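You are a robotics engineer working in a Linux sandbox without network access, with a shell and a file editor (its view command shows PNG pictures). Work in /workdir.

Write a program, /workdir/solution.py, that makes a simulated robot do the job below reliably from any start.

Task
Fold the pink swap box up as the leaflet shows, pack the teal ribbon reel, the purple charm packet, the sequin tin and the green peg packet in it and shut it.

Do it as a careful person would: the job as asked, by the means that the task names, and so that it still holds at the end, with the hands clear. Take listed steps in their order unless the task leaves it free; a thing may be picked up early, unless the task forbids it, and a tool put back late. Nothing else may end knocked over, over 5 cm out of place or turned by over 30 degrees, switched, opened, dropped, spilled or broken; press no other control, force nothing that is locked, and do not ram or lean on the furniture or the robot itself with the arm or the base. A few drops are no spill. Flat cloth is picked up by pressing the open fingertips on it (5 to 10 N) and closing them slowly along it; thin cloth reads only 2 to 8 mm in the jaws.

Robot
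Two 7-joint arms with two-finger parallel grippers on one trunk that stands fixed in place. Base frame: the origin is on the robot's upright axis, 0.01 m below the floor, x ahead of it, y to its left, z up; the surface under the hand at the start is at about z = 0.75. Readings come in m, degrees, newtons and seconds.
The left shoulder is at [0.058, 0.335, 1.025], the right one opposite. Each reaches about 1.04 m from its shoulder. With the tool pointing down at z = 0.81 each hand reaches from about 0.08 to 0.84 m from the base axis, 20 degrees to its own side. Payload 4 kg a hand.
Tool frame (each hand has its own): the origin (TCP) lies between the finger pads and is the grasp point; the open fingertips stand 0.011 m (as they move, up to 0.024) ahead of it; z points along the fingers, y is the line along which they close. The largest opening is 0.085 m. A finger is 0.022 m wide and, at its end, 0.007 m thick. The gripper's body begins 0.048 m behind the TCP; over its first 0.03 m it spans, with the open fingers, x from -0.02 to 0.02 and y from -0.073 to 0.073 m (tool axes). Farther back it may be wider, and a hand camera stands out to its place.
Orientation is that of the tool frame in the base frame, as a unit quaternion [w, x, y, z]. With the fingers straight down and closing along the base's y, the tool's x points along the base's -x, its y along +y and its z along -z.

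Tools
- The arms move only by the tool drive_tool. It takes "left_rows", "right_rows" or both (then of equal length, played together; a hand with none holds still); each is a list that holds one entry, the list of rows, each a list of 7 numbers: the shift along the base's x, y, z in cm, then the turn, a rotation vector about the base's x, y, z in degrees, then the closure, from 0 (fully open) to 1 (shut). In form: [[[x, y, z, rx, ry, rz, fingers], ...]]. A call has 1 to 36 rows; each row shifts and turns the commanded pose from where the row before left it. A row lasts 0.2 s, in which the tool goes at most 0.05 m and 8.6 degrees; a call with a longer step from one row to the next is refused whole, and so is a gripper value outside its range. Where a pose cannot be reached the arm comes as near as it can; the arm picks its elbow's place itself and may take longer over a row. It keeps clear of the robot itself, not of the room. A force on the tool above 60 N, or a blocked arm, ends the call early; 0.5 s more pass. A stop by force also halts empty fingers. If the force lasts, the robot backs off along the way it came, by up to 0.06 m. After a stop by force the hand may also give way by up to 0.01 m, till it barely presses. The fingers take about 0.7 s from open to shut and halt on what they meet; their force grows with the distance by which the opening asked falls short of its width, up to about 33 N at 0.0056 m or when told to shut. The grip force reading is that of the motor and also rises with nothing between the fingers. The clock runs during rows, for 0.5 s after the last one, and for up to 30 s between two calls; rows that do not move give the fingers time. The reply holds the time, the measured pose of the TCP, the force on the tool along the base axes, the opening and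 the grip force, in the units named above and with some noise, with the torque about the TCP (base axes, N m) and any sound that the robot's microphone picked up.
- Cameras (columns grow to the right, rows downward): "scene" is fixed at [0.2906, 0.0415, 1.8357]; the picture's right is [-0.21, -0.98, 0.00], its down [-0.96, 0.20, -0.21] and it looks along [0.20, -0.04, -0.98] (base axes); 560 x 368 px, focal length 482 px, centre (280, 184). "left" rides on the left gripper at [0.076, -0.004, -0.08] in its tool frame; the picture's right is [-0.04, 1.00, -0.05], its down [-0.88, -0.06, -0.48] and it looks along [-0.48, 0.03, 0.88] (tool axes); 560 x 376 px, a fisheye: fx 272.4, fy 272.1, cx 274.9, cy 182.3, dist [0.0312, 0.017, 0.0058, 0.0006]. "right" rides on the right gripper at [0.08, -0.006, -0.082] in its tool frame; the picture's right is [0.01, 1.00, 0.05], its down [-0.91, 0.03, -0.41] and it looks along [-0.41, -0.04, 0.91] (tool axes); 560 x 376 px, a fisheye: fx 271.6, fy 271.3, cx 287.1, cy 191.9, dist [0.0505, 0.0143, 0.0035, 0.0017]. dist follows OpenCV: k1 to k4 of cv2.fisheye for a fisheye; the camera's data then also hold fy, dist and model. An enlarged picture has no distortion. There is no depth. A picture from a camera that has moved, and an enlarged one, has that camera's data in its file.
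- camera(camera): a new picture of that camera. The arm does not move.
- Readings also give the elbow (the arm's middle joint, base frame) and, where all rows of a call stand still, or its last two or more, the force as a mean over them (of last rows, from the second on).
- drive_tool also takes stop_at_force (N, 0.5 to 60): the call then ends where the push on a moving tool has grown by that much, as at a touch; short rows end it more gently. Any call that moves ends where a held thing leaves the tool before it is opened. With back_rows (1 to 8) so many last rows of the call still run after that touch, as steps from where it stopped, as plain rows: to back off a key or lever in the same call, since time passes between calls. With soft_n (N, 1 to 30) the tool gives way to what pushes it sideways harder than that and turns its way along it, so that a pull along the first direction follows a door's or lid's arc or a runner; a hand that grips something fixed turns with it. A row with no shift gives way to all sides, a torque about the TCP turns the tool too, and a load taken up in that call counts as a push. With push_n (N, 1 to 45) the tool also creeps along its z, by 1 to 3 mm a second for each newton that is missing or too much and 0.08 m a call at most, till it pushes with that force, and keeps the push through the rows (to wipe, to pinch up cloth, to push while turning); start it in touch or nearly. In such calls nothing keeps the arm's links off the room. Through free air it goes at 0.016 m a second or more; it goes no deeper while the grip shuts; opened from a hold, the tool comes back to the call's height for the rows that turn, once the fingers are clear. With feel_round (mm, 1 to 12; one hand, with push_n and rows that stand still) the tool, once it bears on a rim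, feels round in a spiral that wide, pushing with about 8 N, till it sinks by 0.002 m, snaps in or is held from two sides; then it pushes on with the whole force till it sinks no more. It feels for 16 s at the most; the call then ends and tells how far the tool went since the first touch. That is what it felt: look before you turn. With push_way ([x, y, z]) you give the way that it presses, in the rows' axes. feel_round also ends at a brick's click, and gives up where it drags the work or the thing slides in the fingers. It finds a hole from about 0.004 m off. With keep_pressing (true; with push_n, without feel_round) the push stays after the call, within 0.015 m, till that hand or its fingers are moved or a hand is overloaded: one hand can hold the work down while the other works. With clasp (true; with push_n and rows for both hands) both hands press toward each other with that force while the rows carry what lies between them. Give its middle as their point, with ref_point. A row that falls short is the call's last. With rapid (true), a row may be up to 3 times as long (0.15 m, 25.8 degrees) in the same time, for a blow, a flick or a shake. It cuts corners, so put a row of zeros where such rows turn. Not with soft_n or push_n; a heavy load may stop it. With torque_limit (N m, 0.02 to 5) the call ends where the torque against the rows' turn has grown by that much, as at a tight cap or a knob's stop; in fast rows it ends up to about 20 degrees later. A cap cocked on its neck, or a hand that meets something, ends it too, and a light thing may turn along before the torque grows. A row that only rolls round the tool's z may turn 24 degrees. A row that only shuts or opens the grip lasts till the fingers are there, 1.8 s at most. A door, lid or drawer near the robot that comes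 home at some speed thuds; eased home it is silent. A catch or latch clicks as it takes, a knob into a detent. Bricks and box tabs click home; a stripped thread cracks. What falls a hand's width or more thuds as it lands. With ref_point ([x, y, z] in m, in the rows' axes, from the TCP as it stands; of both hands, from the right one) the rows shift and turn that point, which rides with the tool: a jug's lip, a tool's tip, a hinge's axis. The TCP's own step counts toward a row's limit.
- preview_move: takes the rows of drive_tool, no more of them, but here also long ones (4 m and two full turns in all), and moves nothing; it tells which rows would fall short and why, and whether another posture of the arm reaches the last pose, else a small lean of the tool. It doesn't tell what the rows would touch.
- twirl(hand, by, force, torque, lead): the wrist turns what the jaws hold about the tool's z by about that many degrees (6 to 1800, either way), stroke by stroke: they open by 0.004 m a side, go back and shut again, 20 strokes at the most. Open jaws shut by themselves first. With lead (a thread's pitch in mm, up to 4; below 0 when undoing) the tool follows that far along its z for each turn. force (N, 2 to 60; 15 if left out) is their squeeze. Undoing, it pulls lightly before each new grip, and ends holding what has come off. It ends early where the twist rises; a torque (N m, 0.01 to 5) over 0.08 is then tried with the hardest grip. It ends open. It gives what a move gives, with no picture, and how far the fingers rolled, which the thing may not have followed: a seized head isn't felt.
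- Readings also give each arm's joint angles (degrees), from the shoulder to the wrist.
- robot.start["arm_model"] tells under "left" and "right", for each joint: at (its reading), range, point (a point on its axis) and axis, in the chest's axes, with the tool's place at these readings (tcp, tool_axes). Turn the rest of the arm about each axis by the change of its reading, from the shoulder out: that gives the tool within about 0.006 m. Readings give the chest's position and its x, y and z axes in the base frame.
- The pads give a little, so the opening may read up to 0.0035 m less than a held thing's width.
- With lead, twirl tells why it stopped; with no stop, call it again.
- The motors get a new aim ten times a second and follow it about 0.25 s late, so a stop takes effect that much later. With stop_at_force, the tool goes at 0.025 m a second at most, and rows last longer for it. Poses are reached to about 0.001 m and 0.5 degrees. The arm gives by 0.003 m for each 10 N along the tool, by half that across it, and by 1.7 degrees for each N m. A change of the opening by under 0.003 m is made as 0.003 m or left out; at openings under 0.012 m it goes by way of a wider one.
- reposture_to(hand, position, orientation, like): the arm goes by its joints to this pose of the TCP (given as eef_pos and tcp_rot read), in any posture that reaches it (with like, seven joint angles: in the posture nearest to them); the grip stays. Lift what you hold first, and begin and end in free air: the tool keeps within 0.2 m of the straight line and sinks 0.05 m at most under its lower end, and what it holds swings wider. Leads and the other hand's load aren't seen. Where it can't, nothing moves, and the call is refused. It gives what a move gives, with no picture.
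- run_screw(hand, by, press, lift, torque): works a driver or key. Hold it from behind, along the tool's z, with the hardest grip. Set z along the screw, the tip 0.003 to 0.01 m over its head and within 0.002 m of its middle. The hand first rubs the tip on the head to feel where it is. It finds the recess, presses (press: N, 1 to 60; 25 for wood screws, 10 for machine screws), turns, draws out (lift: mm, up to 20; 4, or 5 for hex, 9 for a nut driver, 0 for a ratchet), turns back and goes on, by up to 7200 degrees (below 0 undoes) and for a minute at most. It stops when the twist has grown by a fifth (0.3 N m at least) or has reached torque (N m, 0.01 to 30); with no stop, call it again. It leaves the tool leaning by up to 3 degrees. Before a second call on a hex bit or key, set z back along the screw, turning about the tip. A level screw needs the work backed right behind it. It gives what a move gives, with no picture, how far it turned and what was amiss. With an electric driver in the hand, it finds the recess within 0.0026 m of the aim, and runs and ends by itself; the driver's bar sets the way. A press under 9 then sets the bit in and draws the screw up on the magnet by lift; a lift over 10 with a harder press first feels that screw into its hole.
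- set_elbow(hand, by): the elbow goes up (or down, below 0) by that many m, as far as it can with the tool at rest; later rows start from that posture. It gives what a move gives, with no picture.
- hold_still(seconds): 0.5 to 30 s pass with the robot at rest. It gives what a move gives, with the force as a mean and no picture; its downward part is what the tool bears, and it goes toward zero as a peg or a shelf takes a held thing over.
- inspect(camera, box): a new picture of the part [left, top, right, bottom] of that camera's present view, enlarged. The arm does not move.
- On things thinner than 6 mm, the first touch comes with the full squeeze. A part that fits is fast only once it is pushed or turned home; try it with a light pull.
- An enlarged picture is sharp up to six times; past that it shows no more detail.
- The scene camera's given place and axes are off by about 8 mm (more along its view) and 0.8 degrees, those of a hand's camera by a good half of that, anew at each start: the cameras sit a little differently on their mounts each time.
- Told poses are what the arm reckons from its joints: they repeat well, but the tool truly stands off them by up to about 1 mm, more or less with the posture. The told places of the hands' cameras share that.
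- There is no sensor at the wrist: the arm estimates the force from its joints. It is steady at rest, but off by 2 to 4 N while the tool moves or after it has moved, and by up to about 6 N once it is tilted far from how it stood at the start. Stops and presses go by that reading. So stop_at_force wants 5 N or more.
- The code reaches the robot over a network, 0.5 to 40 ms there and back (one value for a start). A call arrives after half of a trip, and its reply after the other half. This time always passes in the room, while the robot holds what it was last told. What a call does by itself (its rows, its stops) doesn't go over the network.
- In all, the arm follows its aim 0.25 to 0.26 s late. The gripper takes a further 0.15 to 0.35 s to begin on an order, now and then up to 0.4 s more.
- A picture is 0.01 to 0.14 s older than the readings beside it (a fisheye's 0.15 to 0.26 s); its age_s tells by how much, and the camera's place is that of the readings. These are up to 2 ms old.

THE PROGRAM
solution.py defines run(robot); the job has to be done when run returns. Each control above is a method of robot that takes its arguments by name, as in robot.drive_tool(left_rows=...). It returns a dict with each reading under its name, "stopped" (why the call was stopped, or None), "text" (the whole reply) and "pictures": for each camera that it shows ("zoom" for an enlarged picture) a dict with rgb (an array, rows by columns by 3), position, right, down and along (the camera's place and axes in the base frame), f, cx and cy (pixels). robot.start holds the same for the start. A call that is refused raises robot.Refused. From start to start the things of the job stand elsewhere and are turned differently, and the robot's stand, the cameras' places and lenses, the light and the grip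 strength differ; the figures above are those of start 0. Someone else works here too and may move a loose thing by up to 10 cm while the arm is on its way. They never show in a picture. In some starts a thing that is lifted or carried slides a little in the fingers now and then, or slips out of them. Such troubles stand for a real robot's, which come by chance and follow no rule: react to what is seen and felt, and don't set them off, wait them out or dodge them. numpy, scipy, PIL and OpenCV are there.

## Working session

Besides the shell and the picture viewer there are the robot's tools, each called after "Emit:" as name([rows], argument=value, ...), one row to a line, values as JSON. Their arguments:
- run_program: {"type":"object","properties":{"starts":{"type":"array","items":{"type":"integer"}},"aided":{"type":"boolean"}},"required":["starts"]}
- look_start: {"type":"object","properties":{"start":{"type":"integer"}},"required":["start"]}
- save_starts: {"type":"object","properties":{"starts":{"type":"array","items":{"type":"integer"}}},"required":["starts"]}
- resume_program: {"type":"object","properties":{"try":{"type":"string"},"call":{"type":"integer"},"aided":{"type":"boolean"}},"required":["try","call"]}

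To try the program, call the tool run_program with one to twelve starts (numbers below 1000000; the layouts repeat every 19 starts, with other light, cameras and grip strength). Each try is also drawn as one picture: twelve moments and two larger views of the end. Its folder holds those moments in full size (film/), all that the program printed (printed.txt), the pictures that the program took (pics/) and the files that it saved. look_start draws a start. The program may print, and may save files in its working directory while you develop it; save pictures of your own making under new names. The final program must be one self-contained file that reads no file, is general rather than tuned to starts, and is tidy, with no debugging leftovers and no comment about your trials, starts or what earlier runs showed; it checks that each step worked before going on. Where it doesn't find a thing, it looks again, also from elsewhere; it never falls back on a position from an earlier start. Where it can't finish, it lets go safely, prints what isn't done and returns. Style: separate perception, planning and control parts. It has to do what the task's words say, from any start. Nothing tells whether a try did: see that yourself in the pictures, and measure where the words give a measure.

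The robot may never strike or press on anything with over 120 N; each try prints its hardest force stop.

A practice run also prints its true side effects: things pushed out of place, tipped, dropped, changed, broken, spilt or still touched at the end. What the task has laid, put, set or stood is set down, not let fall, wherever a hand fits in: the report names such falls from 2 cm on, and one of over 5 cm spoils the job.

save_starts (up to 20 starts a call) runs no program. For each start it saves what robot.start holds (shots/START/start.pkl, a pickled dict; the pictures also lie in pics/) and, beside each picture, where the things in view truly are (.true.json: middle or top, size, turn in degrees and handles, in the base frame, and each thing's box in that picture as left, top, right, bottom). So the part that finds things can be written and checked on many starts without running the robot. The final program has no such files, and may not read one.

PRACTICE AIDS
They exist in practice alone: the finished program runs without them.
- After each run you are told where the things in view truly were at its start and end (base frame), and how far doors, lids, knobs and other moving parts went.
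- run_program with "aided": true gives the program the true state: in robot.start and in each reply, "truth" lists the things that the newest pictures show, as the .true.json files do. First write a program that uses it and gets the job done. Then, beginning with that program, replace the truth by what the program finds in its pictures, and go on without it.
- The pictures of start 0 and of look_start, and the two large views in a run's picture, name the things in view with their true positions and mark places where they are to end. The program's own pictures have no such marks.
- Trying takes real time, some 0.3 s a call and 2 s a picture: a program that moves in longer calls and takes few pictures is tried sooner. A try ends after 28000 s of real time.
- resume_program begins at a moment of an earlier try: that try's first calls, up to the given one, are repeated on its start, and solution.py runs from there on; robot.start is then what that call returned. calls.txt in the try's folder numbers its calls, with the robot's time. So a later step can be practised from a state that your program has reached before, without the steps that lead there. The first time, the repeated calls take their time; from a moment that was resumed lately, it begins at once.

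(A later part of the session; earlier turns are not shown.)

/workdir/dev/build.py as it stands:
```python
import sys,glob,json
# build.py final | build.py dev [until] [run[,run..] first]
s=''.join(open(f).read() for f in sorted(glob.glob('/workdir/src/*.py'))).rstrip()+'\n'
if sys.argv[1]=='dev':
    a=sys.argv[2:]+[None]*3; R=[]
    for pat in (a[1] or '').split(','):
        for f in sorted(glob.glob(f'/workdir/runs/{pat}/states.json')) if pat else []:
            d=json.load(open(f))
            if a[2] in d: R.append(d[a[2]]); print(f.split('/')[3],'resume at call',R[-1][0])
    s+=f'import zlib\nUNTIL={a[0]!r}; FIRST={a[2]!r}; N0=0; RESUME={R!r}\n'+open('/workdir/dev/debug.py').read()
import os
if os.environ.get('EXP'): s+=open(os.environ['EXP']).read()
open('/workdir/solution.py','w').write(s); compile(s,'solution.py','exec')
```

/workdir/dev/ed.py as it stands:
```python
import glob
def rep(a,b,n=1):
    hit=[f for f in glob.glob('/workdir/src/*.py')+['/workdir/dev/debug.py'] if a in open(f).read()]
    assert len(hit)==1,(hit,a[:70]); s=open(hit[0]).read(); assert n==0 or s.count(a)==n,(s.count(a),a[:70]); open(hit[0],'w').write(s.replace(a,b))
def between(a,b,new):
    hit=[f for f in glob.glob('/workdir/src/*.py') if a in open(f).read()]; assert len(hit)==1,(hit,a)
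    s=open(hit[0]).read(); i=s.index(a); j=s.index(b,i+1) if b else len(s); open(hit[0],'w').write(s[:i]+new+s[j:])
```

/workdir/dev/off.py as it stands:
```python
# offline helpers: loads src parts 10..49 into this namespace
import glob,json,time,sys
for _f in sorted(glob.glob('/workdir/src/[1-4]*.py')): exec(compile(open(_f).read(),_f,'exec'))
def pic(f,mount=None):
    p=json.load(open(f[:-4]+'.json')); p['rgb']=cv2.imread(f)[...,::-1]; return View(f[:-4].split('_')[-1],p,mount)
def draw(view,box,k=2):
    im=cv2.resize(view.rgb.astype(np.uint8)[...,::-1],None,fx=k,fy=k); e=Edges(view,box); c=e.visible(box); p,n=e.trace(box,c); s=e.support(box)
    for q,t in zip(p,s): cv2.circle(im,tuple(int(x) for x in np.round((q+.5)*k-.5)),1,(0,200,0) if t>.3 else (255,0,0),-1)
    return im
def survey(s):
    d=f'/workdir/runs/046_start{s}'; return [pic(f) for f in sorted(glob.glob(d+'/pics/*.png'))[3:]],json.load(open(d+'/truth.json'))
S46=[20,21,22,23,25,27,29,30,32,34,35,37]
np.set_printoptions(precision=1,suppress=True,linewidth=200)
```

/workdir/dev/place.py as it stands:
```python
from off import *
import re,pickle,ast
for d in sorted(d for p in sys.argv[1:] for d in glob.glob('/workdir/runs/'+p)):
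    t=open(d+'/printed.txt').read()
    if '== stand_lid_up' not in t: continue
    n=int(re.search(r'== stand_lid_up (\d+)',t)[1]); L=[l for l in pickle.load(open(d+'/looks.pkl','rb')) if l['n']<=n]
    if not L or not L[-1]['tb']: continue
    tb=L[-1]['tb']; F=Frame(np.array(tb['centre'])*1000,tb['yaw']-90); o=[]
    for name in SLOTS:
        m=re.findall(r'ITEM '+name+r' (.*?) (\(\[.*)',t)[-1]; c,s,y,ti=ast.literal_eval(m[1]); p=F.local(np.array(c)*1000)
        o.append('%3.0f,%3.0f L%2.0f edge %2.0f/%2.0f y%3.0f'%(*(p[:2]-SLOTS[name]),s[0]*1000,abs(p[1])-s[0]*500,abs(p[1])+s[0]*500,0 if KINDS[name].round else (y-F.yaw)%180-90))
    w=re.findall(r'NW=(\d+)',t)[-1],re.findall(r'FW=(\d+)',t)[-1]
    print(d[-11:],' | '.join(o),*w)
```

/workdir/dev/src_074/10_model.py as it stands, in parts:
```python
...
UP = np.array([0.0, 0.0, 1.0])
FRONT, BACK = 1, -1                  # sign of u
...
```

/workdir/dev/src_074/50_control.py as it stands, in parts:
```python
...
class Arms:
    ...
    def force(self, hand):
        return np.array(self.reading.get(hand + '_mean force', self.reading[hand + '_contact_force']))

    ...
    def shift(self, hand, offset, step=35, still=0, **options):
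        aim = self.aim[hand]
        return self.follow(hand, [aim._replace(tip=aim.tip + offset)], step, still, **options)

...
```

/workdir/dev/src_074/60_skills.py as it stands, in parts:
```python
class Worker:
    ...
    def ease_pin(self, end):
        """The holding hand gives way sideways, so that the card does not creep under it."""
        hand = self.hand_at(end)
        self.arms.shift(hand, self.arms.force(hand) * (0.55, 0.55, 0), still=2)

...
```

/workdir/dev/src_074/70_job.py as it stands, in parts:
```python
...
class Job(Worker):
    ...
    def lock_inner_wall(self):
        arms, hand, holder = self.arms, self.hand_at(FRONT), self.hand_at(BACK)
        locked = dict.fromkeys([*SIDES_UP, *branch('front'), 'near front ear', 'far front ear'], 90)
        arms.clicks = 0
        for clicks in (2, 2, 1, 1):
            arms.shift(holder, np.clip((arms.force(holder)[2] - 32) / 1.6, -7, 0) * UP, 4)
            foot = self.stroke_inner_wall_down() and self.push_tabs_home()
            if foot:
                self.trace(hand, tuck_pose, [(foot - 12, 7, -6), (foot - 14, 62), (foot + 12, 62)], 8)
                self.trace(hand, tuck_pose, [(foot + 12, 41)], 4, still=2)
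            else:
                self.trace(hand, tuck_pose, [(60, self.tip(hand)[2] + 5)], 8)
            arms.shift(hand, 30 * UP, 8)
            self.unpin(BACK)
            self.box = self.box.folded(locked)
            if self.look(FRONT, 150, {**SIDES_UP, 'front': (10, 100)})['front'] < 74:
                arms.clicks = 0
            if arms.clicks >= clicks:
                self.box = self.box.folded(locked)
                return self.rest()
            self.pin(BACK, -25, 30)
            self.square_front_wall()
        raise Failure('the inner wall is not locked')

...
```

```bash
cd /workdir && for s in 99 105 128; do echo "--- $s"; awk '/^== lock_inner/{f=1} /^== raise_back/{f=0} f' runs/075_start$s/printed.txt | grep -v -E ' (rest|look|unpin) ' | cut -c1-130 | tail -n +24; done; echo; for d in runs/073_* runs/075_*; do echo -n "$(basename $d) "; awk '/^== lock_inner/{f=1} /^== raise_back/{f=0} f' $d/printed.txt | grep -E '^[0-9]+ trace' | sed -n 4p | cut -c1-110; done; cat dev/x5.py | head -20; sed -n 1,42p dev/debug.py | cut -c1-220
```

```text
--- 99
213 trace l 78,-1,51 e 7,-1,11 F 15,5,26  [-1 -1 1 y0] top=92 FFE=95 NFE=94
214 stroke_in   [-1 -1 1 y0] 
215 trace l 56,-1,34 e -1,-1,2 F -1,0,4  [-1 -1 1 y0] inner=56 top=88 front=88 FFE=90 NFE=90
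216 trace l 49,-1,12 e 1,-1,0 F -1,-2,2  [-1 -1 1 y0] inner=58 top=96
217 trace l 73,0,9 e -13,0,1 F -22,1,-2  [5 -1 1 y0] inner=108 top=72 front=90
218 trace l 74,-1,4 e -12,-1,7 F -19,2,13  [5 -1 1 y0] inner=101 top=80
   > heard: click, click
219 trace l 76,1,8 e -10,1,-4 F -19,-1,-13  [8 0 3 y1 t1] 
220 trace l 90,-1,62 e 2,-1,0 F -1,0,0  [8 0 1 y1] inner=99
221 trace l 88,-1,51 e 0,-1,10 F 3,6,24  [8 0 1 y1] inner=90 top=90
222 lock_inne l 89,-1,70 e 2,-1,-1 F 0,1,-1  [8 0 1 y1] 
226 LOOK fit 0.95 [2 1 1 y0] moved 3 NS 91/90 FS 92/91 front 85/89
--- 105
197 stroke_in   [-1 0 0 y0] 
198 trace r 55,-1,34 e -2,-1,2 F -2,0,5  [-1 0 0 y0] FFE=89 front=87 top=80 inner=65 NFE=89
199 trace r 48,0,12 e 0,0,0 F -3,2,3  [-1 0 0 y0] top=94 inner=61
200 trace r 72,0,8 e -14,0,-1 F -21,1,-4  [5 0 0 y-1] front=90 top=71 inner=109
201 trace r 72,-1,4 e -14,-1,7 F -18,5,14  [5 0 0 y-1] top=80 inner=100
   > heard: click, click
202 trace r 76,0,9 e -10,0,-3 F -17,0,-10  [9 1 2 y-1 t1] 
203 trace r 88,-1,61 e 0,-1,-1 F -1,1,0  [9 1 0 y-1] 
204 trace r 87,0,51 e -1,0,10 F -1,7,24  [9 1 0 y-1] top=89 inner=90
205 lock_inne r 89,-1,71 e 1,-1,0 F 1,1,-1  [8 1 0 y-1] 
209 LOOK fit 0.97 [1 1 0 y0] moved 1 NS 89/90 FS 92/90 front 88/89
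--- 128
199 stroke_in   [0 0 0 y0] 
200 trace l 56,-1,34 e -1,-1,1 F 0,0,3  [0 0 0 y0] NFE=89 top=70 front=86 inner=72 FFE=89
201 trace l 48,0,12 e 0,0,0 F 2,-1,0  [0 0 0 y0] top=79 front=88
202 trace l 78,0,8 e -8,0,-1 F -11,0,-1  [10 1 0 y1] top=71 front=90 inner=109
   > heard: click, click
203 trace l 78,-1,3 e -8,-1,6 F -9,2,11  [10 1 0 y1] top=82 inner=99
204 trace l 91,-1,62 e 1,-1,0 F 1,0,0  [9 1 0 y1] inner=97
205 trace l 90,0,50 e 0,0,9 F 3,5,22  [8 1 0 y1] top=89 inner=90
206 lock_inne l 91,-1,70 e 1,-1,-1 F 0,-1,-1  [8 1 0 y1] 
210 LOOK fit 0.94 [1 -1 0 y0] moved 5 NS 90/90 FS 92/90 front 87/89

073_start58 185 trace l 73,0,10 e -13,0,1 F -18,1,1  [11 2 0 y0] top=74 inner=98
073_start59 178 trace l 77,2,7 e -9,2,-2 F -12,0,-5  [8 -3 1 y-1] top=71 front=90 inner=109
073_start62 211 trace l 78,1,8 e -8,1,-1 F -13,-1,0  [10 -3 0 y-1] inner=106 top=74 front=90
073_start63 210 trace l 75,1,6 e -11,1,-2 F -16,2,-1  [6 1 0 y0] inner=109 top=71 front=90
073_start66 195 trace l 78,2,9 e -8,2,0 F -11,1,-1  [11 1 0 y0] inner=107 top=73 front=90
073_start68 197 trace l 79,2,8 e -7,2,-1 F -12,3,-3  [11 -2 0 y0] inner=109 top=71 front=90
073_start70 189 trace r 72,0,10 e -14,0,1 F -19,1,4  [13 -5 1 y1] top=80 inner=87
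073_start71 184 trace l 50,-1,34 e -1,-1,1 F -2,1,4  [0 -1 0 y0] front=88 top=96 inner=38
073_start72 194 trace l 78,1,7 e -8,1,-2 F -9,-1,-1  [9 -3 0 y0] inner=108 top=72
073_start74 205 trace l 78,2,9 e -8,2,0 F -12,3,-1  [10 -1 1 y-1] top=72 inner=108
075_start105 177 trace r 69,1,11 e -17,1,2 F -3,1,1 STOP [17 -1 0 y1] front=89 top=91 inner=68
075_start116 179 trace l 77,1,8 e -9,1,-1 F -15,3,-1  [9 -1 1 y1] front=90 top=72 inner=108
075_start119 209 trace l 75,1,7 e -11,1,-2 F -16,3,-3  [6 -1 0 y-1] top=72 front=90 inner=108
075_start120 211 trace l 76,0,9 e -10,0,0 F -15,1,-1  [10 -1 0 y-1] inner=109 top=70 front=90
075_start123 196 trace l 68,1,11 e -18,1,3 F -23,-1,2  [14 -5 0 y-1] inner=67 top=93
075_start125 190 trace l 79,3,7 e -7,3,-2 F -8,2,0  [11 0 0 y0] inner=108 top=73
075_start127 178 trace r 74,1,9 e -12,1,0 F -17,0,1  [13 -1 -1 y1] top=74 inner=97
075_start128 179 trace l 69,2,4 e -17,2,-5 F -1,0,-1 STOP [18 -1 0 y0] top=76 inner=81
075_start129 201 trace l 48,0,34 e -3,0,1 F 1,-3,3  [-2 0 0 y0] inner=49 top=85 front=86
075_start99 193 trace l 64,0,9 e -22,0,0 F -1,1,0 STOP [17 -2 1 y-1] inner=60 top=94

# forced drops over the box, once per listed place
DROPS=eval("""@DROPS@""")
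_carry=Job.carry
def carry(self,name,hand,pose):
    if not DROPS.get(name): return _carry(self,name,hand,pose)
    a=self.arms; g=a.aim[hand].gap; lv=self.frame.origin[2]+66; u,v=DROPS[name].pop(0)
    a.follow(hand,[a.aim[hand].at_level(lv)],12); a.follow(hand,[Pose(self.frame.point((u,v,66)),turn((0,0,12))@pose.attitude,g)],30,1)
    print('DROP',name,u,v); a.set_gap(hand,g+12)
    self.items[name]=self.items[name]._replace(place=a.measured(hand).at_level(self.frame.origin[2]).tip,yaw=np.degrees(np.arctan2(*a.aim[hand].attitude[1::-1,0])))
    a.aim[hand]=a.aim[hand]._replace(gap=a.measured(hand).gap+1)
    return False
Job.carry=carry

# ---------------- dev only ----------------
import pickle,base64,json,sys,traceback
TN={'front wall':'front','wall top':'top','inner wall':'inner','back wall':'back','lid':'lid','lid flap':'flap'}
def short(n): return n if ' ' not in n else ''.join(w[0] for w in n.split()).upper()
class Proxy:
    def __init__(s,r): s.r=r; s.start=r.start; s.Refused=r.Refused; s.n=N0; s.T={}; s.job=None; s.old={}; s.take(r.start); s.looks=[]; s.pics=0
    def take(s,r):
        s.T.update({t['name'].replace('pink swap box ',''):t for t in r.get('truth') or []})
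    def angles(s):
        b=s.T.get('pink swap box')
        if not b: return {}
        side=Frame((0,0,0),b['yaw']-90).side; o={}
        for n,t in s.T.items():
            if 'now' in t: o[TN.get(n) or n.replace('lid ','').replace('right','near' if side>0 else 'far').replace('left','far' if side>0 else 'near')]=t['now']
        return o
    def err(s,F):
        b=s.T.get('pink swap box')
        if not b: return ''
        d=F.local(np.array(b['centre'])*1000-[0,0,1.5]); return '[%d %d %d y%d%s]'%(*d.round(),round(wrap(b['yaw']-90-F.yaw)),' t%s'%b['tilt'] if b.get('tilt') else '')
    def __getattr__(s,name):
        def f(**k):
            s.n+=1; r=getattr(s.r,name)(**k); s.take(r)
            if name=='camera': s.pics+=1; return r
            for l in r['text'].split('\n'):
                if not l.startswith(('left_','right_','time_s','chest','left joints','right joints','stops so far','head pan')) and 'as was asked' not in l and 'cx and cy' not in l and l and l!='taken': print('   >',l[:1
            J=s.job; A=J.arms; A.reading=r
            fr=[f for f in traceback.extract_stack()[:-1] if hasattr(Job,f.name) and f.name not in('travel','stroke')]
            a={n:round(v) for n,v in s.angles().items()}; ch=' '.join(f'{short(n)}={v}' for n,v in a.items() if abs(v-s.old.get(n,0))>1)
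            s.old.update({n:v for n,v in a.items() if abs(v-s.old.get(n,0))>1})
            F=J.frame if J.box else BASE; g=lambda v:','.join('%d'%round(x) for x in v)
            hs=[h for h in HANDS if h+'_rows' in k or k.get('hand')==h]
            print(s.n,fr[-1].name[:9] if fr else '',' '.join(f"{h[0]} {g(F.local(A.measured(h).tip))} e {g((A.measured(h).tip-A.aim[h].tip)@F.axes)} F {g(A.force(h)@F.axes)}"+(' g%.1f/%.0f'%(A.measured(h).gap,A.grip_forc
            return r
        return f
_track=track_box
def track_box(view,box,ranges):
    views=[view]; b,fit=_track(view,box,ranges); a=PX.angles()
    print(PX.n,'LOOK fit %.2f'%fit,PX.err(b.frame),'moved %.0f'%np.linalg.norm(b.frame.origin-box.frame.origin),' '.join('%s %.0f/%s'%(short(n),b.angles[n],'%.0f'%a[n] if n in a else '') for n in ranges))
    PX.looks.append(dict(n=PX.n,pic=PX.pics,cams=[v.camera for v in views],mounts=PX.job.mounts,prior=(box.frame.origin,box.frame.yaw,box.angles),ranges=ranges,truth=a,tb=PX.T.get('pink swap box'),res=(b.frame.origin,b.f
    pickle.dump(PX.looks,open('looks.pkl','wb'))
    return b,fit
```

```bash
cd /workdir && python3 - <<'E'
exec(open('dev/ed.py').read())
rep('''            arms.shift(holder, np.clip((arms.force(holder)[2] - 32) / 1.6, -7, 0) * UP, 4)
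''','''            self.ease_pin(BACK)
            arms.shift(holder, np.clip((arms.force(holder)[2] - 32) / 1.6, -7, 0) * UP, 4)
''')
E
grep -n "UNTIL" dev/debug.py | cut -c1-200; python3 dev/build.py dev lock_inner_wall '075_start99,075_start105,075_start128' lock_inner_wall
```

```text
73:        if step.__name__==UNTIL: break
075_start99 resume at call 187
075_start105 resume at call 171
075_start128 resume at call 173
```

Emit:
resume_program(try="075_start99", call=187, aided=true)

```text
start 99: the program ran to its end; ended at 419 s after 0 calls; force stops 0; side effects: swap box is still touched; swap box roll is still touched; picture: runs/076_start99/film.png
truly, at the start (base frame, m): pink swap box middle [0.403, 0.144, 0.74], turned 176.0 degrees; teal ribbon reel middle [0.498, -0.17, 0.748], turned 130.0 degrees; pink swap box inside top [0.403, 0.143, 0.742], turned 176.0 degrees; purple charm packet middle [0.349, 0.444, 0.748], turned -146.0 degrees; sequin tin middle [0.609, 0.437, 0.749], turned -64.0 degrees; green peg packet middle [0.589, -0.348, 0.748], turned 144.0 degrees; pink swap box inner wall middle [0.416, 0.309, 0.74], turned to 0.0 degrees (shut 90.0, open 0.0); pink swap box wall top middle [0.414, 0.282, 0.74], turned to -0.0 degrees (shut 90.0, open 0.0); pink swap box front wall middle [0.412, 0.255, 0.74], turned to -0.0 degrees (shut 90.0, open 0.0); pink swap box left front ear middle [0.517, 0.249, 0.74], turned to -0.0 degrees (shut 90.0, open 0.0); pink swap box left lid wing middle [0.482, -0.082, 0.74], turned to 0.0 degrees (shut 90.0, open 0.0); pink swap box lid middle [0.387, -0.071, 0.74], turned to 0.0 degrees (shut 90.0, open 0.0); pink swap box right front ear middle [0.307, 0.264, 0.74], turned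 to -0.0 degrees (shut 90.0, open 0.0); pink swap box left back ear middle [0.5, 0.027, 0.74], turned to 0.0 degrees (shut 90.0, open 0.0); pink swap box lid flap middle [0.38, -0.172, 0.74], turned to 0.0 degrees (shut 90.0, open 0.0); pink swap box back wall middle [0.395, 0.034, 0.74], turned to -0.0 degrees (shut 90.0, open 0.0)
truly, at the end (base frame, m): pink swap box middle [0.429, 0.03, 0.74], turned -179.0 degrees; teal ribbon reel middle [0.462, -0.453, 0.748], turned 109.0 degrees; pink swap box inside top [0.429, 0.028, 0.742], turned -179.0 degrees; purple charm packet middle [0.349, 0.444, 0.748], turned -146.0 degrees; sequin tin middle [0.609, 0.437, 0.749], turned -64.0 degrees; green peg packet middle [0.581, -0.465, 0.748], turned -179.0 degrees; pink swap box wall top middle [0.427, 0.114, 0.788], turned to 91.9 degrees (shut 90.0, open 0.0); pink swap box inner wall middle [0.427, 0.09, 0.777], turned to 26.8 degrees (shut 90.0, open 0.0); pink swap box front wall middle [0.427, 0.117, 0.764], turned to 88.6 degrees (shut 90.0, open 0.0); pink swap box right front ear middle [0.374, 0.112, 0.765], turned to 89.5 degrees (shut 90.0, open 0.0); pink swap box left back ear middle [0.485, -0.054, 0.763], turned to 85.7 degrees (shut 90.0, open 0.0); pink swap box right back ear middle [0.376, -0.056, 0.764], turned to 87.0 degrees (shut 90.0, open 0.0); pink swap box left front ear middle [0.478, 0.115, 0.763], turned to 89.6 degrees (shut 90.0, open 0.0); pink swap box back wall middle [0.432, -0.081, 0.74], turned to 0.0 degrees (shut 90.0, open 0.0); pink swap box left side middle [0.51, 0.032, 0.764], turned to 91.5 degrees (shut 90.0, open 0.0); pink swap box right side middle [0.347, 0.028, 0.764], turned to 89.3 degrees (shut 90.0, open 0.0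)
truly, parts that move: pink swap box inner wall turns from 90 (shut) to 0 (open) degrees: 0 at the start, 0 to 52.2 on the way, 26.8 at the end; pink swap box wall top turns from 90 (shut) to 0 (open) degrees: -0 at the start, -0 to 91.9 on the way, 91.9 at the end; pink swap box front wall turns from 90 (shut) to 0 (open) degrees: -0 at the start, -0 to 88.6 on the way, 88.6 at the end; pink swap box left front ear turns from 90 (shut) to 0 (open) degrees: -0 at the start, -68.8 to 163.3 on the way, 89.6 at the end; pink swap box left lid wing turns from 90 (shut) to 0 (open) degrees: 0 at the start, 0 to 0 on the way, 0 at the end; pink swap box lid turns from 90 (shut) to 0 (open) degrees: 0 at the start, 0 to 0 on the way, -0 at the end; pink swap box right front ear turns from 90 (shut) to 0 (open) degrees: -0 at the start, -57.2 to 160.3 on the way, 89.5 at the end; pink swap box left back ear turns from 90 (shut) to 0 (open) degrees: 0 at the start, -68.8 to 159.7 on the way, 85.7 at the end
```

Emit:
resume_program(try="075_start105", call=171, aided=true)

```text
start 105: the program ran to its end; ended at 391 s after 0 calls; force stops 0; side effects: swap box is still touched; swap box roll is still touched; picture: runs/077_start105/film.png
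truly, at the start (base frame, m): pink swap box middle [0.484, -0.096, 0.744], turned -20.0 degrees; teal ribbon reel middle [0.745, -0.366, 0.752], turned 37.0 degrees; pink swap box inside top [0.484, -0.094, 0.746], turned -20.0 degrees; purple charm packet middle [0.494, 0.484, 0.752], turned 62.0 degrees; sequin tin middle [0.48, 0.365, 0.753], turned -105.0 degrees; green peg packet middle [0.454, -0.385, 0.752], turned -6.0 degrees; pink swap box right front ear middle [0.544, -0.237, 0.744], turned to -0.0 degrees (shut 90.0, open 0.0); pink swap box front wall middle [0.446, -0.2, 0.744], turned to -0.0 degrees (shut 90.0, open 0.0); pink swap box wall top middle [0.436, -0.225, 0.744], turned to -0.0 degrees (shut 90.0, open 0.0); pink swap box inner wall middle [0.427, -0.251, 0.744], turned to 0.0 degrees (shut 90.0, open 0.0); pink swap box right side middle [0.583, -0.132, 0.744], turned to 0.0 degrees (shut 90.0, open 0.0); pink swap box left front ear middle [0.346, -0.165, 0.744], turned to -0.0 degrees (shut 90.0, open 0.0); pink swap box left side middle [0.385, -0.059, 0.744], turned to 0.0 degrees (shut 90.0, open 0.0); pink swap box right back ear middle [0.621, -0.028, 0.744], turned to 0.0 degrees (shut 90.0, open 0.0); pink swap box back wall middle [0.522, 0.008, 0.744], turned to -0.0 degrees (shut 90.0, open 0.0); pink swap box left lid wing middle [0.469, 0.143, 0.744], turned to 0.0 degrees (shut 90.0, open 0.0)
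truly, at the end (base frame, m): pink swap box middle [0.428, -0.031, 0.744], turned -2.0 degrees; teal ribbon reel middle [0.745, -0.366, 0.752], turned 37.0 degrees; pink swap box inside top [0.428, -0.03, 0.746], turned -2.0 degrees; purple charm packet middle [0.494, 0.484, 0.752], turned 62.0 degrees; sequin tin middle [0.382, 0.448, 0.753], turned -108.0 degrees; green peg packet middle [0.454, -0.385, 0.752], turned -6.0 degrees; pink swap box wall top middle [0.424, -0.117, 0.792], turned to 93.2 degrees (shut 90.0, open 0.0); pink swap box inner wall middle [0.425, -0.092, 0.782], turned to 26.5 degrees (shut 90.0, open 0.0); pink swap box front wall middle [0.424, -0.119, 0.768], turned to 87.0 degrees (shut 90.0, open 0.0); pink swap box left front ear middle [0.372, -0.113, 0.769], turned to 89.4 degrees (shut 90.0, open 0.0); pink swap box right back ear middle [0.486, 0.052, 0.768], turned to 85.4 degrees (shut 90.0, open 0.0); pink swap box right front ear middle [0.476, -0.117, 0.768], turned to 89.4 degrees (shut 90.0, open 0.0); pink swap box left back ear middle [0.376, 0.056, 0.769], turned to 85.6 degrees (shut 90.0, open 0.0); pink swap box back wall middle [0.432, 0.079, 0.744], turned to 0.0 degrees (shut 90.0, open 0.0); pink swap box right side middle [0.509, -0.035, 0.768], turned to 90.1 degrees (shut 90.0, open 0.0); pink swap box left side middle [0.346, -0.028, 0.768], turned to 89.3 degrees (shut 90.0, open 0.0)
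truly, parts that move: pink swap box right front ear turns from 90 (shut) to 0 (open) degrees: -0 at the start, -68.7 to 160.4 on the way, 89.4 at the end; pink swap box front wall turns from 90 (shut) to 0 (open) degrees: -0 at the start, -0 to 87 on the way, 87 at the end; pink swap box wall top turns from 90 (shut) to 0 (open) degrees: -0 at the start, -0 to 93.2 on the way, 93.2 at the end; pink swap box inner wall turns from 90 (shut) to 0 (open) degrees: 0 at the start, 0 to 52.3 on the way, 26.5 at the end; pink swap box right side turns from 90 (shut) to 0 (open) degrees: 0 at the start, 0 to 157.7 on the way, 90.1 at the end; pink swap box left front ear turns from 90 (shut) to 0 (open) degrees: -0 at the start, -49.3 to 161 on the way, 89.4 at the end; pink swap box left side turns from 90 (shut) to 0 (open) degrees: 0 at the start, 0 to 151.9 on the way, 89.3 at the end; pink swap box right back ear turns from 90 (shut) to 0 (open) degrees: 0 at the start, -68.6 to 159.2 on the way, 85.4 at the end
```

Emit:
resume_program(try="075_start128", call=173, aided=true)

```text
start 128: the program ran to its end; ended at 393 s after 0 calls; force stops 0; side effects: swap box is still touched; swap box roll is still touched; picture: runs/078_start128/film.png
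truly, at the start (base frame, m): pink swap box middle [0.52, 0.113, 0.744], turned 162.0 degrees; teal ribbon reel middle [0.549, 0.36, 0.752], turned -75.0 degrees; pink swap box inside top [0.52, 0.112, 0.745], turned 162.0 degrees; purple charm packet middle [0.814, -0.235, 0.751], turned -134.0 degrees; sequin tin middle [0.636, 0.348, 0.752], turned 94.0 degrees; green peg packet middle [0.635, -0.285, 0.752], turned 116.0 degrees; pink swap box right front ear middle [0.455, 0.253, 0.744], turned to -0.0 degrees (shut 90.0, open 0.0); pink swap box wall top middle [0.563, 0.245, 0.744], turned to -0.0 degrees (shut 90.0, open 0.0); pink swap box front wall middle [0.555, 0.219, 0.744], turned to -0.0 degrees (shut 90.0, open 0.0); pink swap box inner wall middle [0.571, 0.27, 0.744], turned to 0.0 degrees (shut 90.0, open 0.0); pink swap box right side middle [0.42, 0.146, 0.744], turned to 0.0 degrees (shut 90.0, open 0.0); pink swap box lid flap middle [0.422, -0.188, 0.744], turned to 0.0 degrees (shut 90.0, open 0.0); pink swap box lid middle [0.453, -0.092, 0.744], turned to 0.0 degrees (shut 90.0, open 0.0); pink swap box right lid wing middle [0.362, -0.066, 0.744], turned to 0.0 degrees (shut 90.0, open 0.0); pink swap box left lid wing middle [0.543, -0.125, 0.744], turned to 0.0 degrees (shut 90.0, open 0.0); pink swap box left front ear middle [0.655, 0.188, 0.744], turned to -0.0 degrees (shut 90.0, open 0.0)
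truly, at the end (base frame, m): pink swap box middle [0.439, 0.033, 0.744], turned -177.0 degrees; teal ribbon reel middle [0.549, 0.36, 0.752], turned -75.0 degrees; pink swap box inside top [0.44, 0.031, 0.745], turned -177.0 degrees; purple charm packet middle [0.814, -0.235, 0.751], turned -134.0 degrees; sequin tin middle [0.636, 0.348, 0.752], turned 94.0 degrees; green peg packet middle [0.5, -0.448, 0.752], turned 180.0 degrees; pink swap box wall top middle [0.435, 0.118, 0.792], turned to 93.9 degrees (shut 90.0, open 0.0); pink swap box inner wall middle [0.437, 0.094, 0.781], turned to 25.2 degrees (shut 90.0, open 0.0); pink swap box front wall middle [0.435, 0.121, 0.768], turned to 87.4 degrees (shut 90.0, open 0.0); pink swap box right front ear middle [0.384, 0.114, 0.768], turned to 89.5 degrees (shut 90.0, open 0.0); pink swap box right back ear middle [0.389, -0.054, 0.768], turned to 86.4 degrees (shut 90.0, open 0.0); pink swap box left back ear middle [0.498, -0.05, 0.768], turned to 85.8 degrees (shut 90.0, open 0.0); pink swap box left front ear middle [0.488, 0.119, 0.768], turned to 89.4 degrees (shut 90.0, open 0.0); pink swap box back wall middle [0.445, -0.078, 0.744], turned to 0.1 degrees (shut 90.0, open 0.0); pink swap box right side middle [0.358, 0.029, 0.768], turned to 90.7 degrees (shut 90.0, open 0.0); pink swap box left side middle [0.521, 0.037, 0.768], turned to 89.5 degrees (shut 90.0, open 0.0)
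truly, parts that move: pink swap box right front ear turns from 90 (shut) to 0 (open) degrees: -0 at the start, -56.3 to 163.9 on the way, 89.5 at the end; pink swap box wall top turns from 90 (shut) to 0 (open) degrees: -0 at the start, -0.1 to 93.9 on the way, 93.9 at the end; pink swap box front wall turns from 90 (shut) to 0 (open) degrees: -0 at the start, -0.1 to 87.4 on the way, 87.4 at the end; pink swap box inner wall turns from 90 (shut) to 0 (open) degrees: 0 at the start, 0 to 46.7 on the way, 25.2 at the end; pink swap box right side turns from 90 (shut) to 0 (open) degrees: 0 at the start, 0 to 154 on the way, 90.7 at the end; pink swap box lid flap turns from 90 (shut) to 0 (open) degrees: 0 at the start, 0 to 0 on the way, 0 at the end; pink swap box lid turns from 90 (shut) to 0 (open) degrees: 0 at the start, -0.1 to 0 on the way, -0.1 at the end; pink swap box right lid wing turns from 90 (shut) to 0 (open) degrees: 0 at the start, 0 to 0 on the way, 0 at the end
```

```bash
cd /workdir; python3 dev/build.py dev raise_back_wall '075_start99,075_start105,075_start128' lock_inner_wall
```

```text
075_start99 resume at call 187
075_start105 resume at call 171
075_start128 resume at call 173
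```

Emit:
resume_program(try="075_start99", call=187, aided=true)

```text
start 99: the program ran to its end; ended at 464 s after 19 calls; force stops 0; side effects: none; picture: runs/079_start99/film.png
truly, at the start (base frame, m): pink swap box middle [0.403, 0.144, 0.74], turned 176.0 degrees; teal ribbon reel middle [0.498, -0.17, 0.748], turned 130.0 degrees; pink swap box inside top [0.403, 0.143, 0.742], turned 176.0 degrees; purple charm packet middle [0.349, 0.444, 0.748], turned -146.0 degrees; sequin tin middle [0.609, 0.437, 0.749], turned -64.0 degrees; green peg packet middle [0.589, -0.348, 0.748], turned 144.0 degrees; pink swap box inner wall middle [0.416, 0.309, 0.74], turned to 0.0 degrees (shut 90.0, open 0.0); pink swap box wall top middle [0.414, 0.282, 0.74], turned to -0.0 degrees (shut 90.0, open 0.0); pink swap box front wall middle [0.412, 0.255, 0.74], turned to -0.0 degrees (shut 90.0, open 0.0); pink swap box left front ear middle [0.517, 0.249, 0.74], turned to -0.0 degrees (shut 90.0, open 0.0); pink swap box left lid wing middle [0.482, -0.082, 0.74], turned to 0.0 degrees (shut 90.0, open 0.0); pink swap box lid middle [0.387, -0.071, 0.74], turned to 0.0 degrees (shut 90.0, open 0.0); pink swap box right front ear middle [0.307, 0.264, 0.74], turned to -0.0 degrees (shut 90.0, open 0.0); pink swap box left back ear middle [0.5, 0.027, 0.74], turned to 0.0 degrees (shut 90.0, open 0.0); pink swap box lid flap middle [0.38, -0.172, 0.74], turned to 0.0 degrees (shut 90.0, open 0.0); pink swap box back wall middle [0.395, 0.034, 0.74], turned to -0.0 degrees (shut 90.0, open 0.0)
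truly, at the end (base frame, m): pink swap box middle [0.428, 0.036, 0.74], turned -179.0 degrees; teal ribbon reel middle [0.462, -0.453, 0.748], turned 109.0 degrees; pink swap box inside top [0.428, 0.034, 0.742], turned -179.0 degrees; purple charm packet middle [0.349, 0.444, 0.748], turned -146.0 degrees; sequin tin middle [0.609, 0.437, 0.749], turned -64.0 degrees; green peg packet middle [0.581, -0.465, 0.748], turned -179.0 degrees; pink swap box lid flap middle [0.435, -0.281, 0.74], turned to 0.0 degrees (shut 90.0, open 0.0); pink swap box lid middle [0.433, -0.18, 0.74], turned to -0.1 degrees (shut 90.0, open 0.0); pink swap box wall top middle [0.426, 0.119, 0.788], turned to 90.3 degrees (shut 90.0, open 0.0); pink swap box left lid wing middle [0.529, -0.181, 0.74], turned to 0.0 degrees (shut 90.0, open 0.0); pink swap box right lid wing middle [0.338, -0.186, 0.74], turned to 0.0 degrees (shut 90.0, open 0.0); pink swap box front wall middle [0.426, 0.123, 0.764], turned to 89.4 degrees (shut 90.0, open 0.0); pink swap box left front ear middle [0.478, 0.12, 0.764], turned to 89.6 degrees (shut 90.0, open 0.0); pink swap box inner wall middle [0.427, 0.116, 0.764], turned to 88.8 degrees (shut 90.0, open 0.0); pink swap box back wall middle [0.431, -0.075, 0.74], turned to 0.1 degrees (shut 90.0, open 0.0); pink swap box left back ear middle [0.484, -0.048, 0.764], turned to 85.6 degrees (shut 90.0, open 0.0)
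truly, parts that move: pink swap box inner wall turns from 90 (shut) to 0 (open) degrees: 0 at the start, 0 to 108.6 on the way, 88.8 at the end; pink swap box wall top turns from 90 (shut) to 0 (open) degrees: -0 at the start, -0 to 97.1 on the way, 90.3 at the end; pink swap box front wall turns from 90 (shut) to 0 (open) degrees: -0 at the start, -0 to 90.7 on the way, 89.4 at the end; pink swap box left front ear turns from 90 (shut) to 0 (open) degrees: -0 at the start, -0 to 93 on the way, 89.6 at the end; pink swap box left lid wing turns from 90 (shut) to 0 (open) degrees: 0 at the start, 0 to 0 on the way, 0 at the end; pink swap box lid turns from 90 (shut) to 0 (open) degrees: 0 at the start, -0.1 to 0 on the way, -0.1 at the end; pink swap box right front ear turns from 90 (shut) to 0 (open) degrees: -0 at the start, -0 to 91.6 on the way, 89.6 at the end; pink swap box left back ear turns from 90 (shut) to 0 (open) degrees: 0 at the start, 0 to 85.7 on the way, 85.6 at the end
```

Emit:
resume_program(try="075_start105", call=171, aided=true)

```text
start 105: the program ran to its end; ended at 442 s after 22 calls; force stops 0; side effects: none; picture: runs/080_start105/film.png
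truly, at the start (base frame, m): pink swap box middle [0.484, -0.096, 0.744], turned -20.0 degrees; teal ribbon reel middle [0.745, -0.366, 0.752], turned 37.0 degrees; pink swap box inside top [0.484, -0.094, 0.746], turned -20.0 degrees; purple charm packet middle [0.494, 0.484, 0.752], turned 62.0 degrees; sequin tin middle [0.48, 0.365, 0.753], turned -105.0 degrees; green peg packet middle [0.454, -0.385, 0.752], turned -6.0 degrees; pink swap box right front ear middle [0.544, -0.237, 0.744], turned to -0.0 degrees (shut 90.0, open 0.0); pink swap box front wall middle [0.446, -0.2, 0.744], turned to -0.0 degrees (shut 90.0, open 0.0); pink swap box wall top middle [0.436, -0.225, 0.744], turned to -0.0 degrees (shut 90.0, open 0.0); pink swap box inner wall middle [0.427, -0.251, 0.744], turned to 0.0 degrees (shut 90.0, open 0.0); pink swap box right side middle [0.583, -0.132, 0.744], turned to 0.0 degrees (shut 90.0, open 0.0); pink swap box left front ear middle [0.346, -0.165, 0.744], turned to -0.0 degrees (shut 90.0, open 0.0); pink swap box left side middle [0.385, -0.059, 0.744], turned to 0.0 degrees (shut 90.0, open 0.0); pink swap box right back ear middle [0.621, -0.028, 0.744], turned to 0.0 degrees (shut 90.0, open 0.0); pink swap box back wall middle [0.522, 0.008, 0.744], turned to -0.0 degrees (shut 90.0, open 0.0); pink swap box left lid wing middle [0.469, 0.143, 0.744], turned to 0.0 degrees (shut 90.0, open 0.0)
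truly, at the end (base frame, m): pink swap box middle [0.423, -0.036, 0.744], turned -3.0 degrees; teal ribbon reel middle [0.745, -0.366, 0.752], turned 37.0 degrees; pink swap box inside top [0.423, -0.035, 0.746], turned -3.0 degrees; purple charm packet middle [0.494, 0.484, 0.752], turned 62.0 degrees; sequin tin middle [0.382, 0.448, 0.753], turned -108.0 degrees; green peg packet middle [0.454, -0.385, 0.752], turned -6.0 degrees; pink swap box lid flap middle [0.438, 0.281, 0.744], turned to 0.0 degrees (shut 90.0, open 0.0); pink swap box lid middle [0.433, 0.18, 0.744], turned to -0.0 degrees (shut 90.0, open 0.0); pink swap box wall top middle [0.42, -0.12, 0.792], turned to 88.8 degrees (shut 90.0, open 0.0); pink swap box left lid wing middle [0.338, 0.187, 0.744], turned to 0.0 degrees (shut 90.0, open 0.0); pink swap box right lid wing middle [0.529, 0.179, 0.744], turned to 0.0 degrees (shut 90.0, open 0.0); pink swap box front wall middle [0.419, -0.123, 0.768], turned to 89.4 degrees (shut 90.0, open 0.0); pink swap box right front ear middle [0.472, -0.122, 0.768], turned to 89.6 degrees (shut 90.0, open 0.0); pink swap box inner wall middle [0.42, -0.116, 0.769], turned to 90.4 degrees (shut 90.0, open 0.0); pink swap box left front ear middle [0.367, -0.117, 0.768], turned to 89.6 degrees (shut 90.0, open 0.0); pink swap box back wall middle [0.428, 0.074, 0.744], turned to 0.0 degrees (shut 90.0, open 0.0)
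truly, parts that move: pink swap box right front ear turns from 90 (shut) to 0 (open) degrees: -0 at the start, -0 to 92.8 on the way, 89.6 at the end; pink swap box front wall turns from 90 (shut) to 0 (open) degrees: -0 at the start, -0 to 90.7 on the way, 89.4 at the end; pink swap box wall top turns from 90 (shut) to 0 (open) degrees: -0 at the start, -0 to 96.8 on the way, 88.8 at the end; pink swap box inner wall turns from 90 (shut) to 0 (open) degrees: 0 at the start, 0 to 109.3 on the way, 90.4 at the end; pink swap box right side turns from 90 (shut) to 0 (open) degrees: 0 at the start, 0 to 90.1 on the way, 90 at the end; pink swap box left front ear turns from 90 (shut) to 0 (open) degrees: -0 at the start, -0 to 93 on the way, 89.6 at the end; pink swap box left side turns from 90 (shut) to 0 (open) degrees: 0 at the start, 0 to 90 on the way, 90 at the end; pink swap box right back ear turns from 90 (shut) to 0 (open) degrees: 0 at the start, 0 to 85.4 on the way, 85.3 at the end
```

Emit:
resume_program(try="075_start128", call=173, aided=true)

```text
start 128: the program ran to its end; ended at 437 s after 19 calls; force stops 0; side effects: none; picture: runs/081_start128/film.png
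truly, at the start (base frame, m): pink swap box middle [0.52, 0.113, 0.744], turned 162.0 degrees; teal ribbon reel middle [0.549, 0.36, 0.752], turned -75.0 degrees; pink swap box inside top [0.52, 0.112, 0.745], turned 162.0 degrees; purple charm packet middle [0.814, -0.235, 0.751], turned -134.0 degrees; sequin tin middle [0.636, 0.348, 0.752], turned 94.0 degrees; green peg packet middle [0.635, -0.285, 0.752], turned 116.0 degrees; pink swap box right front ear middle [0.455, 0.253, 0.744], turned to -0.0 degrees (shut 90.0, open 0.0); pink swap box wall top middle [0.563, 0.245, 0.744], turned to -0.0 degrees (shut 90.0, open 0.0); pink swap box front wall middle [0.555, 0.219, 0.744], turned to -0.0 degrees (shut 90.0, open 0.0); pink swap box inner wall middle [0.571, 0.27, 0.744], turned to 0.0 degrees (shut 90.0, open 0.0); pink swap box right side middle [0.42, 0.146, 0.744], turned to 0.0 degrees (shut 90.0, open 0.0); pink swap box lid flap middle [0.422, -0.188, 0.744], turned to 0.0 degrees (shut 90.0, open 0.0); pink swap box lid middle [0.453, -0.092, 0.744], turned to 0.0 degrees (shut 90.0, open 0.0); pink swap box right lid wing middle [0.362, -0.066, 0.744], turned to 0.0 degrees (shut 90.0, open 0.0); pink swap box left lid wing middle [0.543, -0.125, 0.744], turned to 0.0 degrees (shut 90.0, open 0.0); pink swap box left front ear middle [0.655, 0.188, 0.744], turned to -0.0 degrees (shut 90.0, open 0.0)
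truly, at the end (base frame, m): pink swap box middle [0.436, 0.031, 0.744], turned -177.0 degrees; teal ribbon reel middle [0.549, 0.36, 0.752], turned -75.0 degrees; pink swap box inside top [0.436, 0.03, 0.745], turned -177.0 degrees; purple charm packet middle [0.814, -0.235, 0.751], turned -134.0 degrees; sequin tin middle [0.636, 0.348, 0.752], turned 94.0 degrees; green peg packet middle [0.5, -0.448, 0.752], turned 180.0 degrees; pink swap box lid flap middle [0.451, -0.285, 0.744], turned to 0.0 degrees (shut 90.0, open 0.0); pink swap box lid middle [0.446, -0.185, 0.744], turned to 0.0 degrees (shut 90.0, open 0.0); pink swap box right lid wing middle [0.351, -0.192, 0.744], turned to 0.0 degrees (shut 90.0, open 0.0); pink swap box wall top middle [0.432, 0.115, 0.792], turned to 89.5 degrees (shut 90.0, open 0.0); pink swap box left lid wing middle [0.542, -0.183, 0.744], turned to 0.0 degrees (shut 90.0, open 0.0); pink swap box front wall middle [0.431, 0.118, 0.768], turned to 89.4 degrees (shut 90.0, open 0.0); pink swap box left front ear middle [0.484, 0.117, 0.768], turned to 89.6 degrees (shut 90.0, open 0.0); pink swap box inner wall middle [0.432, 0.111, 0.768], turned to 89.7 degrees (shut 90.0, open 0.0); pink swap box right front ear middle [0.379, 0.112, 0.768], turned to 89.6 degrees (shut 90.0, open 0.0); pink swap box back wall middle [0.441, -0.079, 0.744], turned to -0.0 degrees (shut 90.0, open 0.0)
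truly, parts that move: pink swap box right front ear turns from 90 (shut) to 0 (open) degrees: -0 at the start, -0 to 92.3 on the way, 89.6 at the end; pink swap box wall top turns from 90 (shut) to 0 (open) degrees: -0 at the start, -0 to 97.1 on the way, 89.5 at the end; pink swap box front wall turns from 90 (shut) to 0 (open) degrees: -0 at the start, -0 to 90.7 on the way, 89.4 at the end; pink swap box inner wall turns from 90 (shut) to 0 (open) degrees: 0 at the start, 0 to 108.4 on the way, 89.7 at the end; pink swap box right side turns from 90 (shut) to 0 (open) degrees: 0 at the start, 0 to 90.7 on the way, 90.3 at the end; pink swap box lid flap turns from 90 (shut) to 0 (open) degrees: 0 at the start, 0 to 0 on the way, 0 at the end; pink swap box lid turns from 90 (shut) to 0 (open) degrees: 0 at the start, 0 to 0 on the way, 0 at the end; pink swap box right lid wing turns from 90 (shut) to 0 (open) degrees: 0 at the start, 0 to 0 on the way, 0 at the end
```

```bash
cd /workdir && for d in runs/079_* runs/080_* runs/081_*; do echo "--- $d"; grep -v -E ' (rest|look|unpin|pin|square_fr) ' $d/printed.txt | cut -c1-130 | head -16; done
```

```text
--- runs/079_start99
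== lock_inner_wall 187 t 419.1
188 ease_pin r -24,-1,3 e 3,-3,15 F -1,-2,30  [-1 -2 1 y-1] top=93 inner=27 front=89 NFE=90 FBE=86 NBE=87 FFE=90 FS=92 NS=89
189 lock_inne r -24,-1,3 e 3,-3,17 F -2,-1,34  [-1 -2 1 y-1] 
190 trace l 74,-1,51 e 3,-1,11 F 9,6,27  [-1 -2 1 y-1] front=91 NFE=92 FFE=93
191 stroke_in   [-1 -2 1 y-1] 
192 trace l 54,0,34 e -3,0,2 F -1,0,4  [-1 -2 1 y-1] top=95 inner=46 front=88 NFE=90 FFE=90
193 trace l 46,0,13 e -2,0,1 F -1,0,4  [-1 -2 1 y-1] top=97 inner=54
194 trace l 75,0,9 e -11,0,0 F -16,0,1  [7 -3 1 y-1] top=72 inner=109 front=90
   > heard: click, click
195 trace l 75,-1,4 e -11,-1,7 F -13,1,13  [7 -3 1 y-1] top=80 inner=100
196 trace l 87,-1,61 e 0,-1,-1 F -1,-1,0  [7 -3 1 y-1] 
197 trace l 87,-1,51 e -1,-1,10 F 2,6,25  [7 -3 1 y-1] top=90 inner=89
198 lock_inne l 88,-1,70 e 1,-1,-1 F 0,0,-1  [7 -3 1 y-1] 
202 LOOK fit 0.94 [2 0 1 y0] moved 4 NS 92/90 FS 91/91 front 83/89
END top=90 inner=89 front=89 NFE=90 FBE=86 NBE=87 FFE=90 back=0 FS=91 NS=90 flap=0 lid=-0 FW=0 NW=0

--- runs/080_start105
== lock_inner_wall 171 t 390.6
172 ease_pin l -26,-3,3 e 2,-6,15 F -2,0,32  [-1 -2 0 y1] top=94 inner=26 front=87 NFE=89 FBE=85 FFE=89 NBE=86 FS=90 NS=90
173 lock_inne l -26,-3,3 e 2,-6,15 F -1,0,32  [-1 -2 0 y1] 
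174 trace r 72,0,50 e 1,0,10 F 8,6,23  [-1 -2 0 y1] front=91 NFE=93 FFE=93
175 stroke_in   [-1 -2 0 y1] 
176 trace r 53,0,35 e -4,0,2 F -2,1,4  [-1 -2 0 y1] top=92 inner=44 front=88 NFE=90 FFE=90
177 trace r 45,0,13 e -3,0,1 F -2,1,3  [-1 -2 0 y1] top=97 inner=52
178 trace r 73,1,11 e -13,1,2 F -17,3,2  [9 0 0 y0] top=70 inner=105 front=90
179 trace r 74,0,4 e -12,0,7 F -14,3,13  [9 0 0 y0] 
180 trace r 78,1,10 e -8,1,-2 F -13,0,-6  [9 0 0 y0] inner=109
181 trace r 77,0,4 e -9,0,7 F -9,2,14  [9 0 0 y0] top=79 inner=101
   > heard: click, click
182 trace r 78,1,6 e -12,1,-3 F -18,0,-5  [10 0 0 y0] 
183 trace r 90,1,61 e -1,1,-1 F -1,1,0  [10 0 0 y0] inner=99
184 trace r 88,1,51 e -2,1,10 F -1,6,24  [10 0 0 y0] top=89 inner=90
185 lock_inne r 90,0,71 e -1,0,0 F -1,2,0  [10 0 0 y0] 
--- runs/081_start128
== lock_inner_wall 173 t 393.3
174 ease_pin r -27,-2,3 e 3,-4,15 F -2,-1,24  [-1 -2 0 y0] top=95 inner=25 front=87 NFE=90 NBE=86 FBE=86 FFE=89 NS=91 FS=90
175 lock_inne r -27,-2,3 e 3,-4,20 F -3,0,33  [-1 -2 0 y0] 
176 trace l 73,0,50 e 2,0,10 F 9,4,24  [-1 -2 0 y0] top=93 front=91 NFE=92 FFE=91
177 stroke_in   [-2 -3 0 y0] 
178 trace l 54,0,35 e -3,0,2 F 1,0,2  [-2 -3 0 y0] top=96 inner=40 front=88 NFE=90
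179 trace l 45,0,13 e -3,0,1 F 1,0,4  [-2 -3 0 y0] inner=52
180 trace l 74,1,5 e -12,1,-4 F -16,1,-5  [6 -1 0 y0] top=72 inner=108 front=90
   > heard: click, click
181 trace l 74,1,3 e -12,1,6 F -12,3,10  [6 -1 0 y0] top=81 inner=100
182 trace l 86,0,61 e -1,0,-1 F -1,-1,0  [6 -1 0 y0] inner=98
183 trace l 85,0,50 e -1,0,9 F 3,5,22  [5 -1 0 y0] top=89 inner=90
184 lock_inne l 86,-1,70 e 0,-1,-1 F 2,0,0  [5 -1 0 y0] 
188 LOOK fit 0.95 [0 -1 0 y0] moved 4 NS 90/90 FS 92/90 front 87/89
END top=90 inner=90 front=89 NFE=90 NBE=86 FBE=86 FFE=90 back=-0 NS=90 FS=90 flap=0 lid=0 NW=0 FW=0
```

```bash
cd /workdir; grep -A1 'left the tool' runs/07[35]_*/printed.txt | grep -v -E 'left the tool|^--' | cut -c1-150; for s in 105 120 123; do echo "-- $s"; grep -A14 'left the tool' runs/075_start$s/printed.txt | grep ITEM | head -2 | cut -c1-150; done; cd dev; python3 place.py '075_*' | tail -12 | cut -c1-170
```

```text
runs/073_start58/printed.txt-358 squeeze l 161,-346,7 e 0,0,-1 F 1,-1,3 g39.3/5 STOP [0 2 0 y0] 
runs/073_start58/printed.txt-383 carry l 99,-36,65 e 67,-2,-1 F 3,0,0 g34.3/0 STOP [0 2 0 y0] 
runs/073_start62/printed.txt-60 carry l 322,-127,40 e 0,1,0 F -2,-1,1 g45.9/0 STOP [0 0 0 y0] 
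runs/073_start62/printed.txt-323 carry l 397,-80,66 e 0,0,0 F 0,-1,-1 g45.9/0 STOP [0 -1 0 y0] 
runs/073_start71/printed.txt-396 carry r -279,-12,66 e -311,-46,0 F 0,-1,0 g26.5/0 STOP [2 -2 0 y-1] 
runs/075_start105/printed.txt-366 carry l -340,-49,66 e -372,-15,0 F 1,-1,0 g31.9/0 STOP [0 0 0 y0] 
runs/075_start120/printed.txt-394 carry l 149,-14,67 e 117,-48,1 F -1,0,0 g30.0/0 STOP [0 -2 0 y0] 
runs/075_start123/printed.txt-46 carry l 357,171,40 e -6,-2,0 F -1,0,0 g42.2/0 STOP [0 0 0 y0] 
-- 105
371 ITEM purple charm packet [488. 353.] q0.95 56x38 yaw 48 ([0.489, 0.353, 0.752], [0.055, 0.037, 0.018], 48.0, 0)
-- 120
399 ITEM green peg packet [436. 232.] q0.77 64x35 yaw 3 ([0.436, 0.234, 0.753], [0.065, 0.037, 0.017], 3.0, 0)
-- 123
75_start105   0,  1 L52 edge 13/65 y  0 |  -1,  0 L52 edge 14/66 y  0 |   0,  0 L55 edge  6/62 y  0 |  -1, -1 L57 edge  4/62 y  0 93 93
75_start116   2, -5 L52 edge 19/71 y  0 |   2,  1 L47 edge 18/64 y  0 |   2,  2 L59 edge  3/62 y  0 |   0, -2 L56 edge  4/60 y  0 94 94
75_start119   1, -2 L48 edge 18/66 y  0 |  -0,  1 L47 edge 18/65 y  0 |   1, -0 L57 edge  6/63 y  0 |   0, -0 L57 edge  5/62 y  0 93 94
75_start120  -1,  0 L49 edge 15/64 y  0 |  -1,  1 L52 edge 15/67 y  0 |  -0,  2 L57 edge  4/61 y  0 |  -1,  2 L65 edge  3/68 y  0 94 94
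75_start123   2, -0 L46 edge 17/63 y  0 |   1, -0 L47 edge 16/63 y  0 |  -1,  0 L59 edge  4/63 y  0 |   0,  2 L60 edge  6/66 y  0 94 93
75_start125  -0, -0 L51 edge 15/66 y  0 |  -0, -2 L47 edge 14/61 y  0 |   0,  0 L58 edge  5/63 y  0 |  -1,  1 L60 edge  5/65 y  0 93 94
75_start127  -1, -2 L47 edge 18/66 y  0 |   0, -3 L52 edge 11/63 y  0 |   0, -1 L55 edge  8/62 y -1 |  -1,  0 L63 edge  2/66 y  0 92 91
75_start128   1, -2 L45 edge 20/64 y  0 |   1, -1 L48 edge 15/63 y  0 |   1, -1 L52 edge  9/61 y  0 |  -0,  1 L60 edge  5/65 y -1 92 93
75_start129  -0, -1 L48 edge 17/65 y  0 |   0, -2 L45 edge 16/61 y  0 |   1, -1 L59 edge  6/64 y  0 |   1, -1 L60 edge  3/63 y  1 93 92
075_start99  -1, -3 L50 edge 18/68 y  0 |  -1,  0 L49 edge 16/64 y  0 |  -1,  0 L58 edge  5/63 y  0 |   1, -2 L63 edge  0/64 y  0 93 93
```

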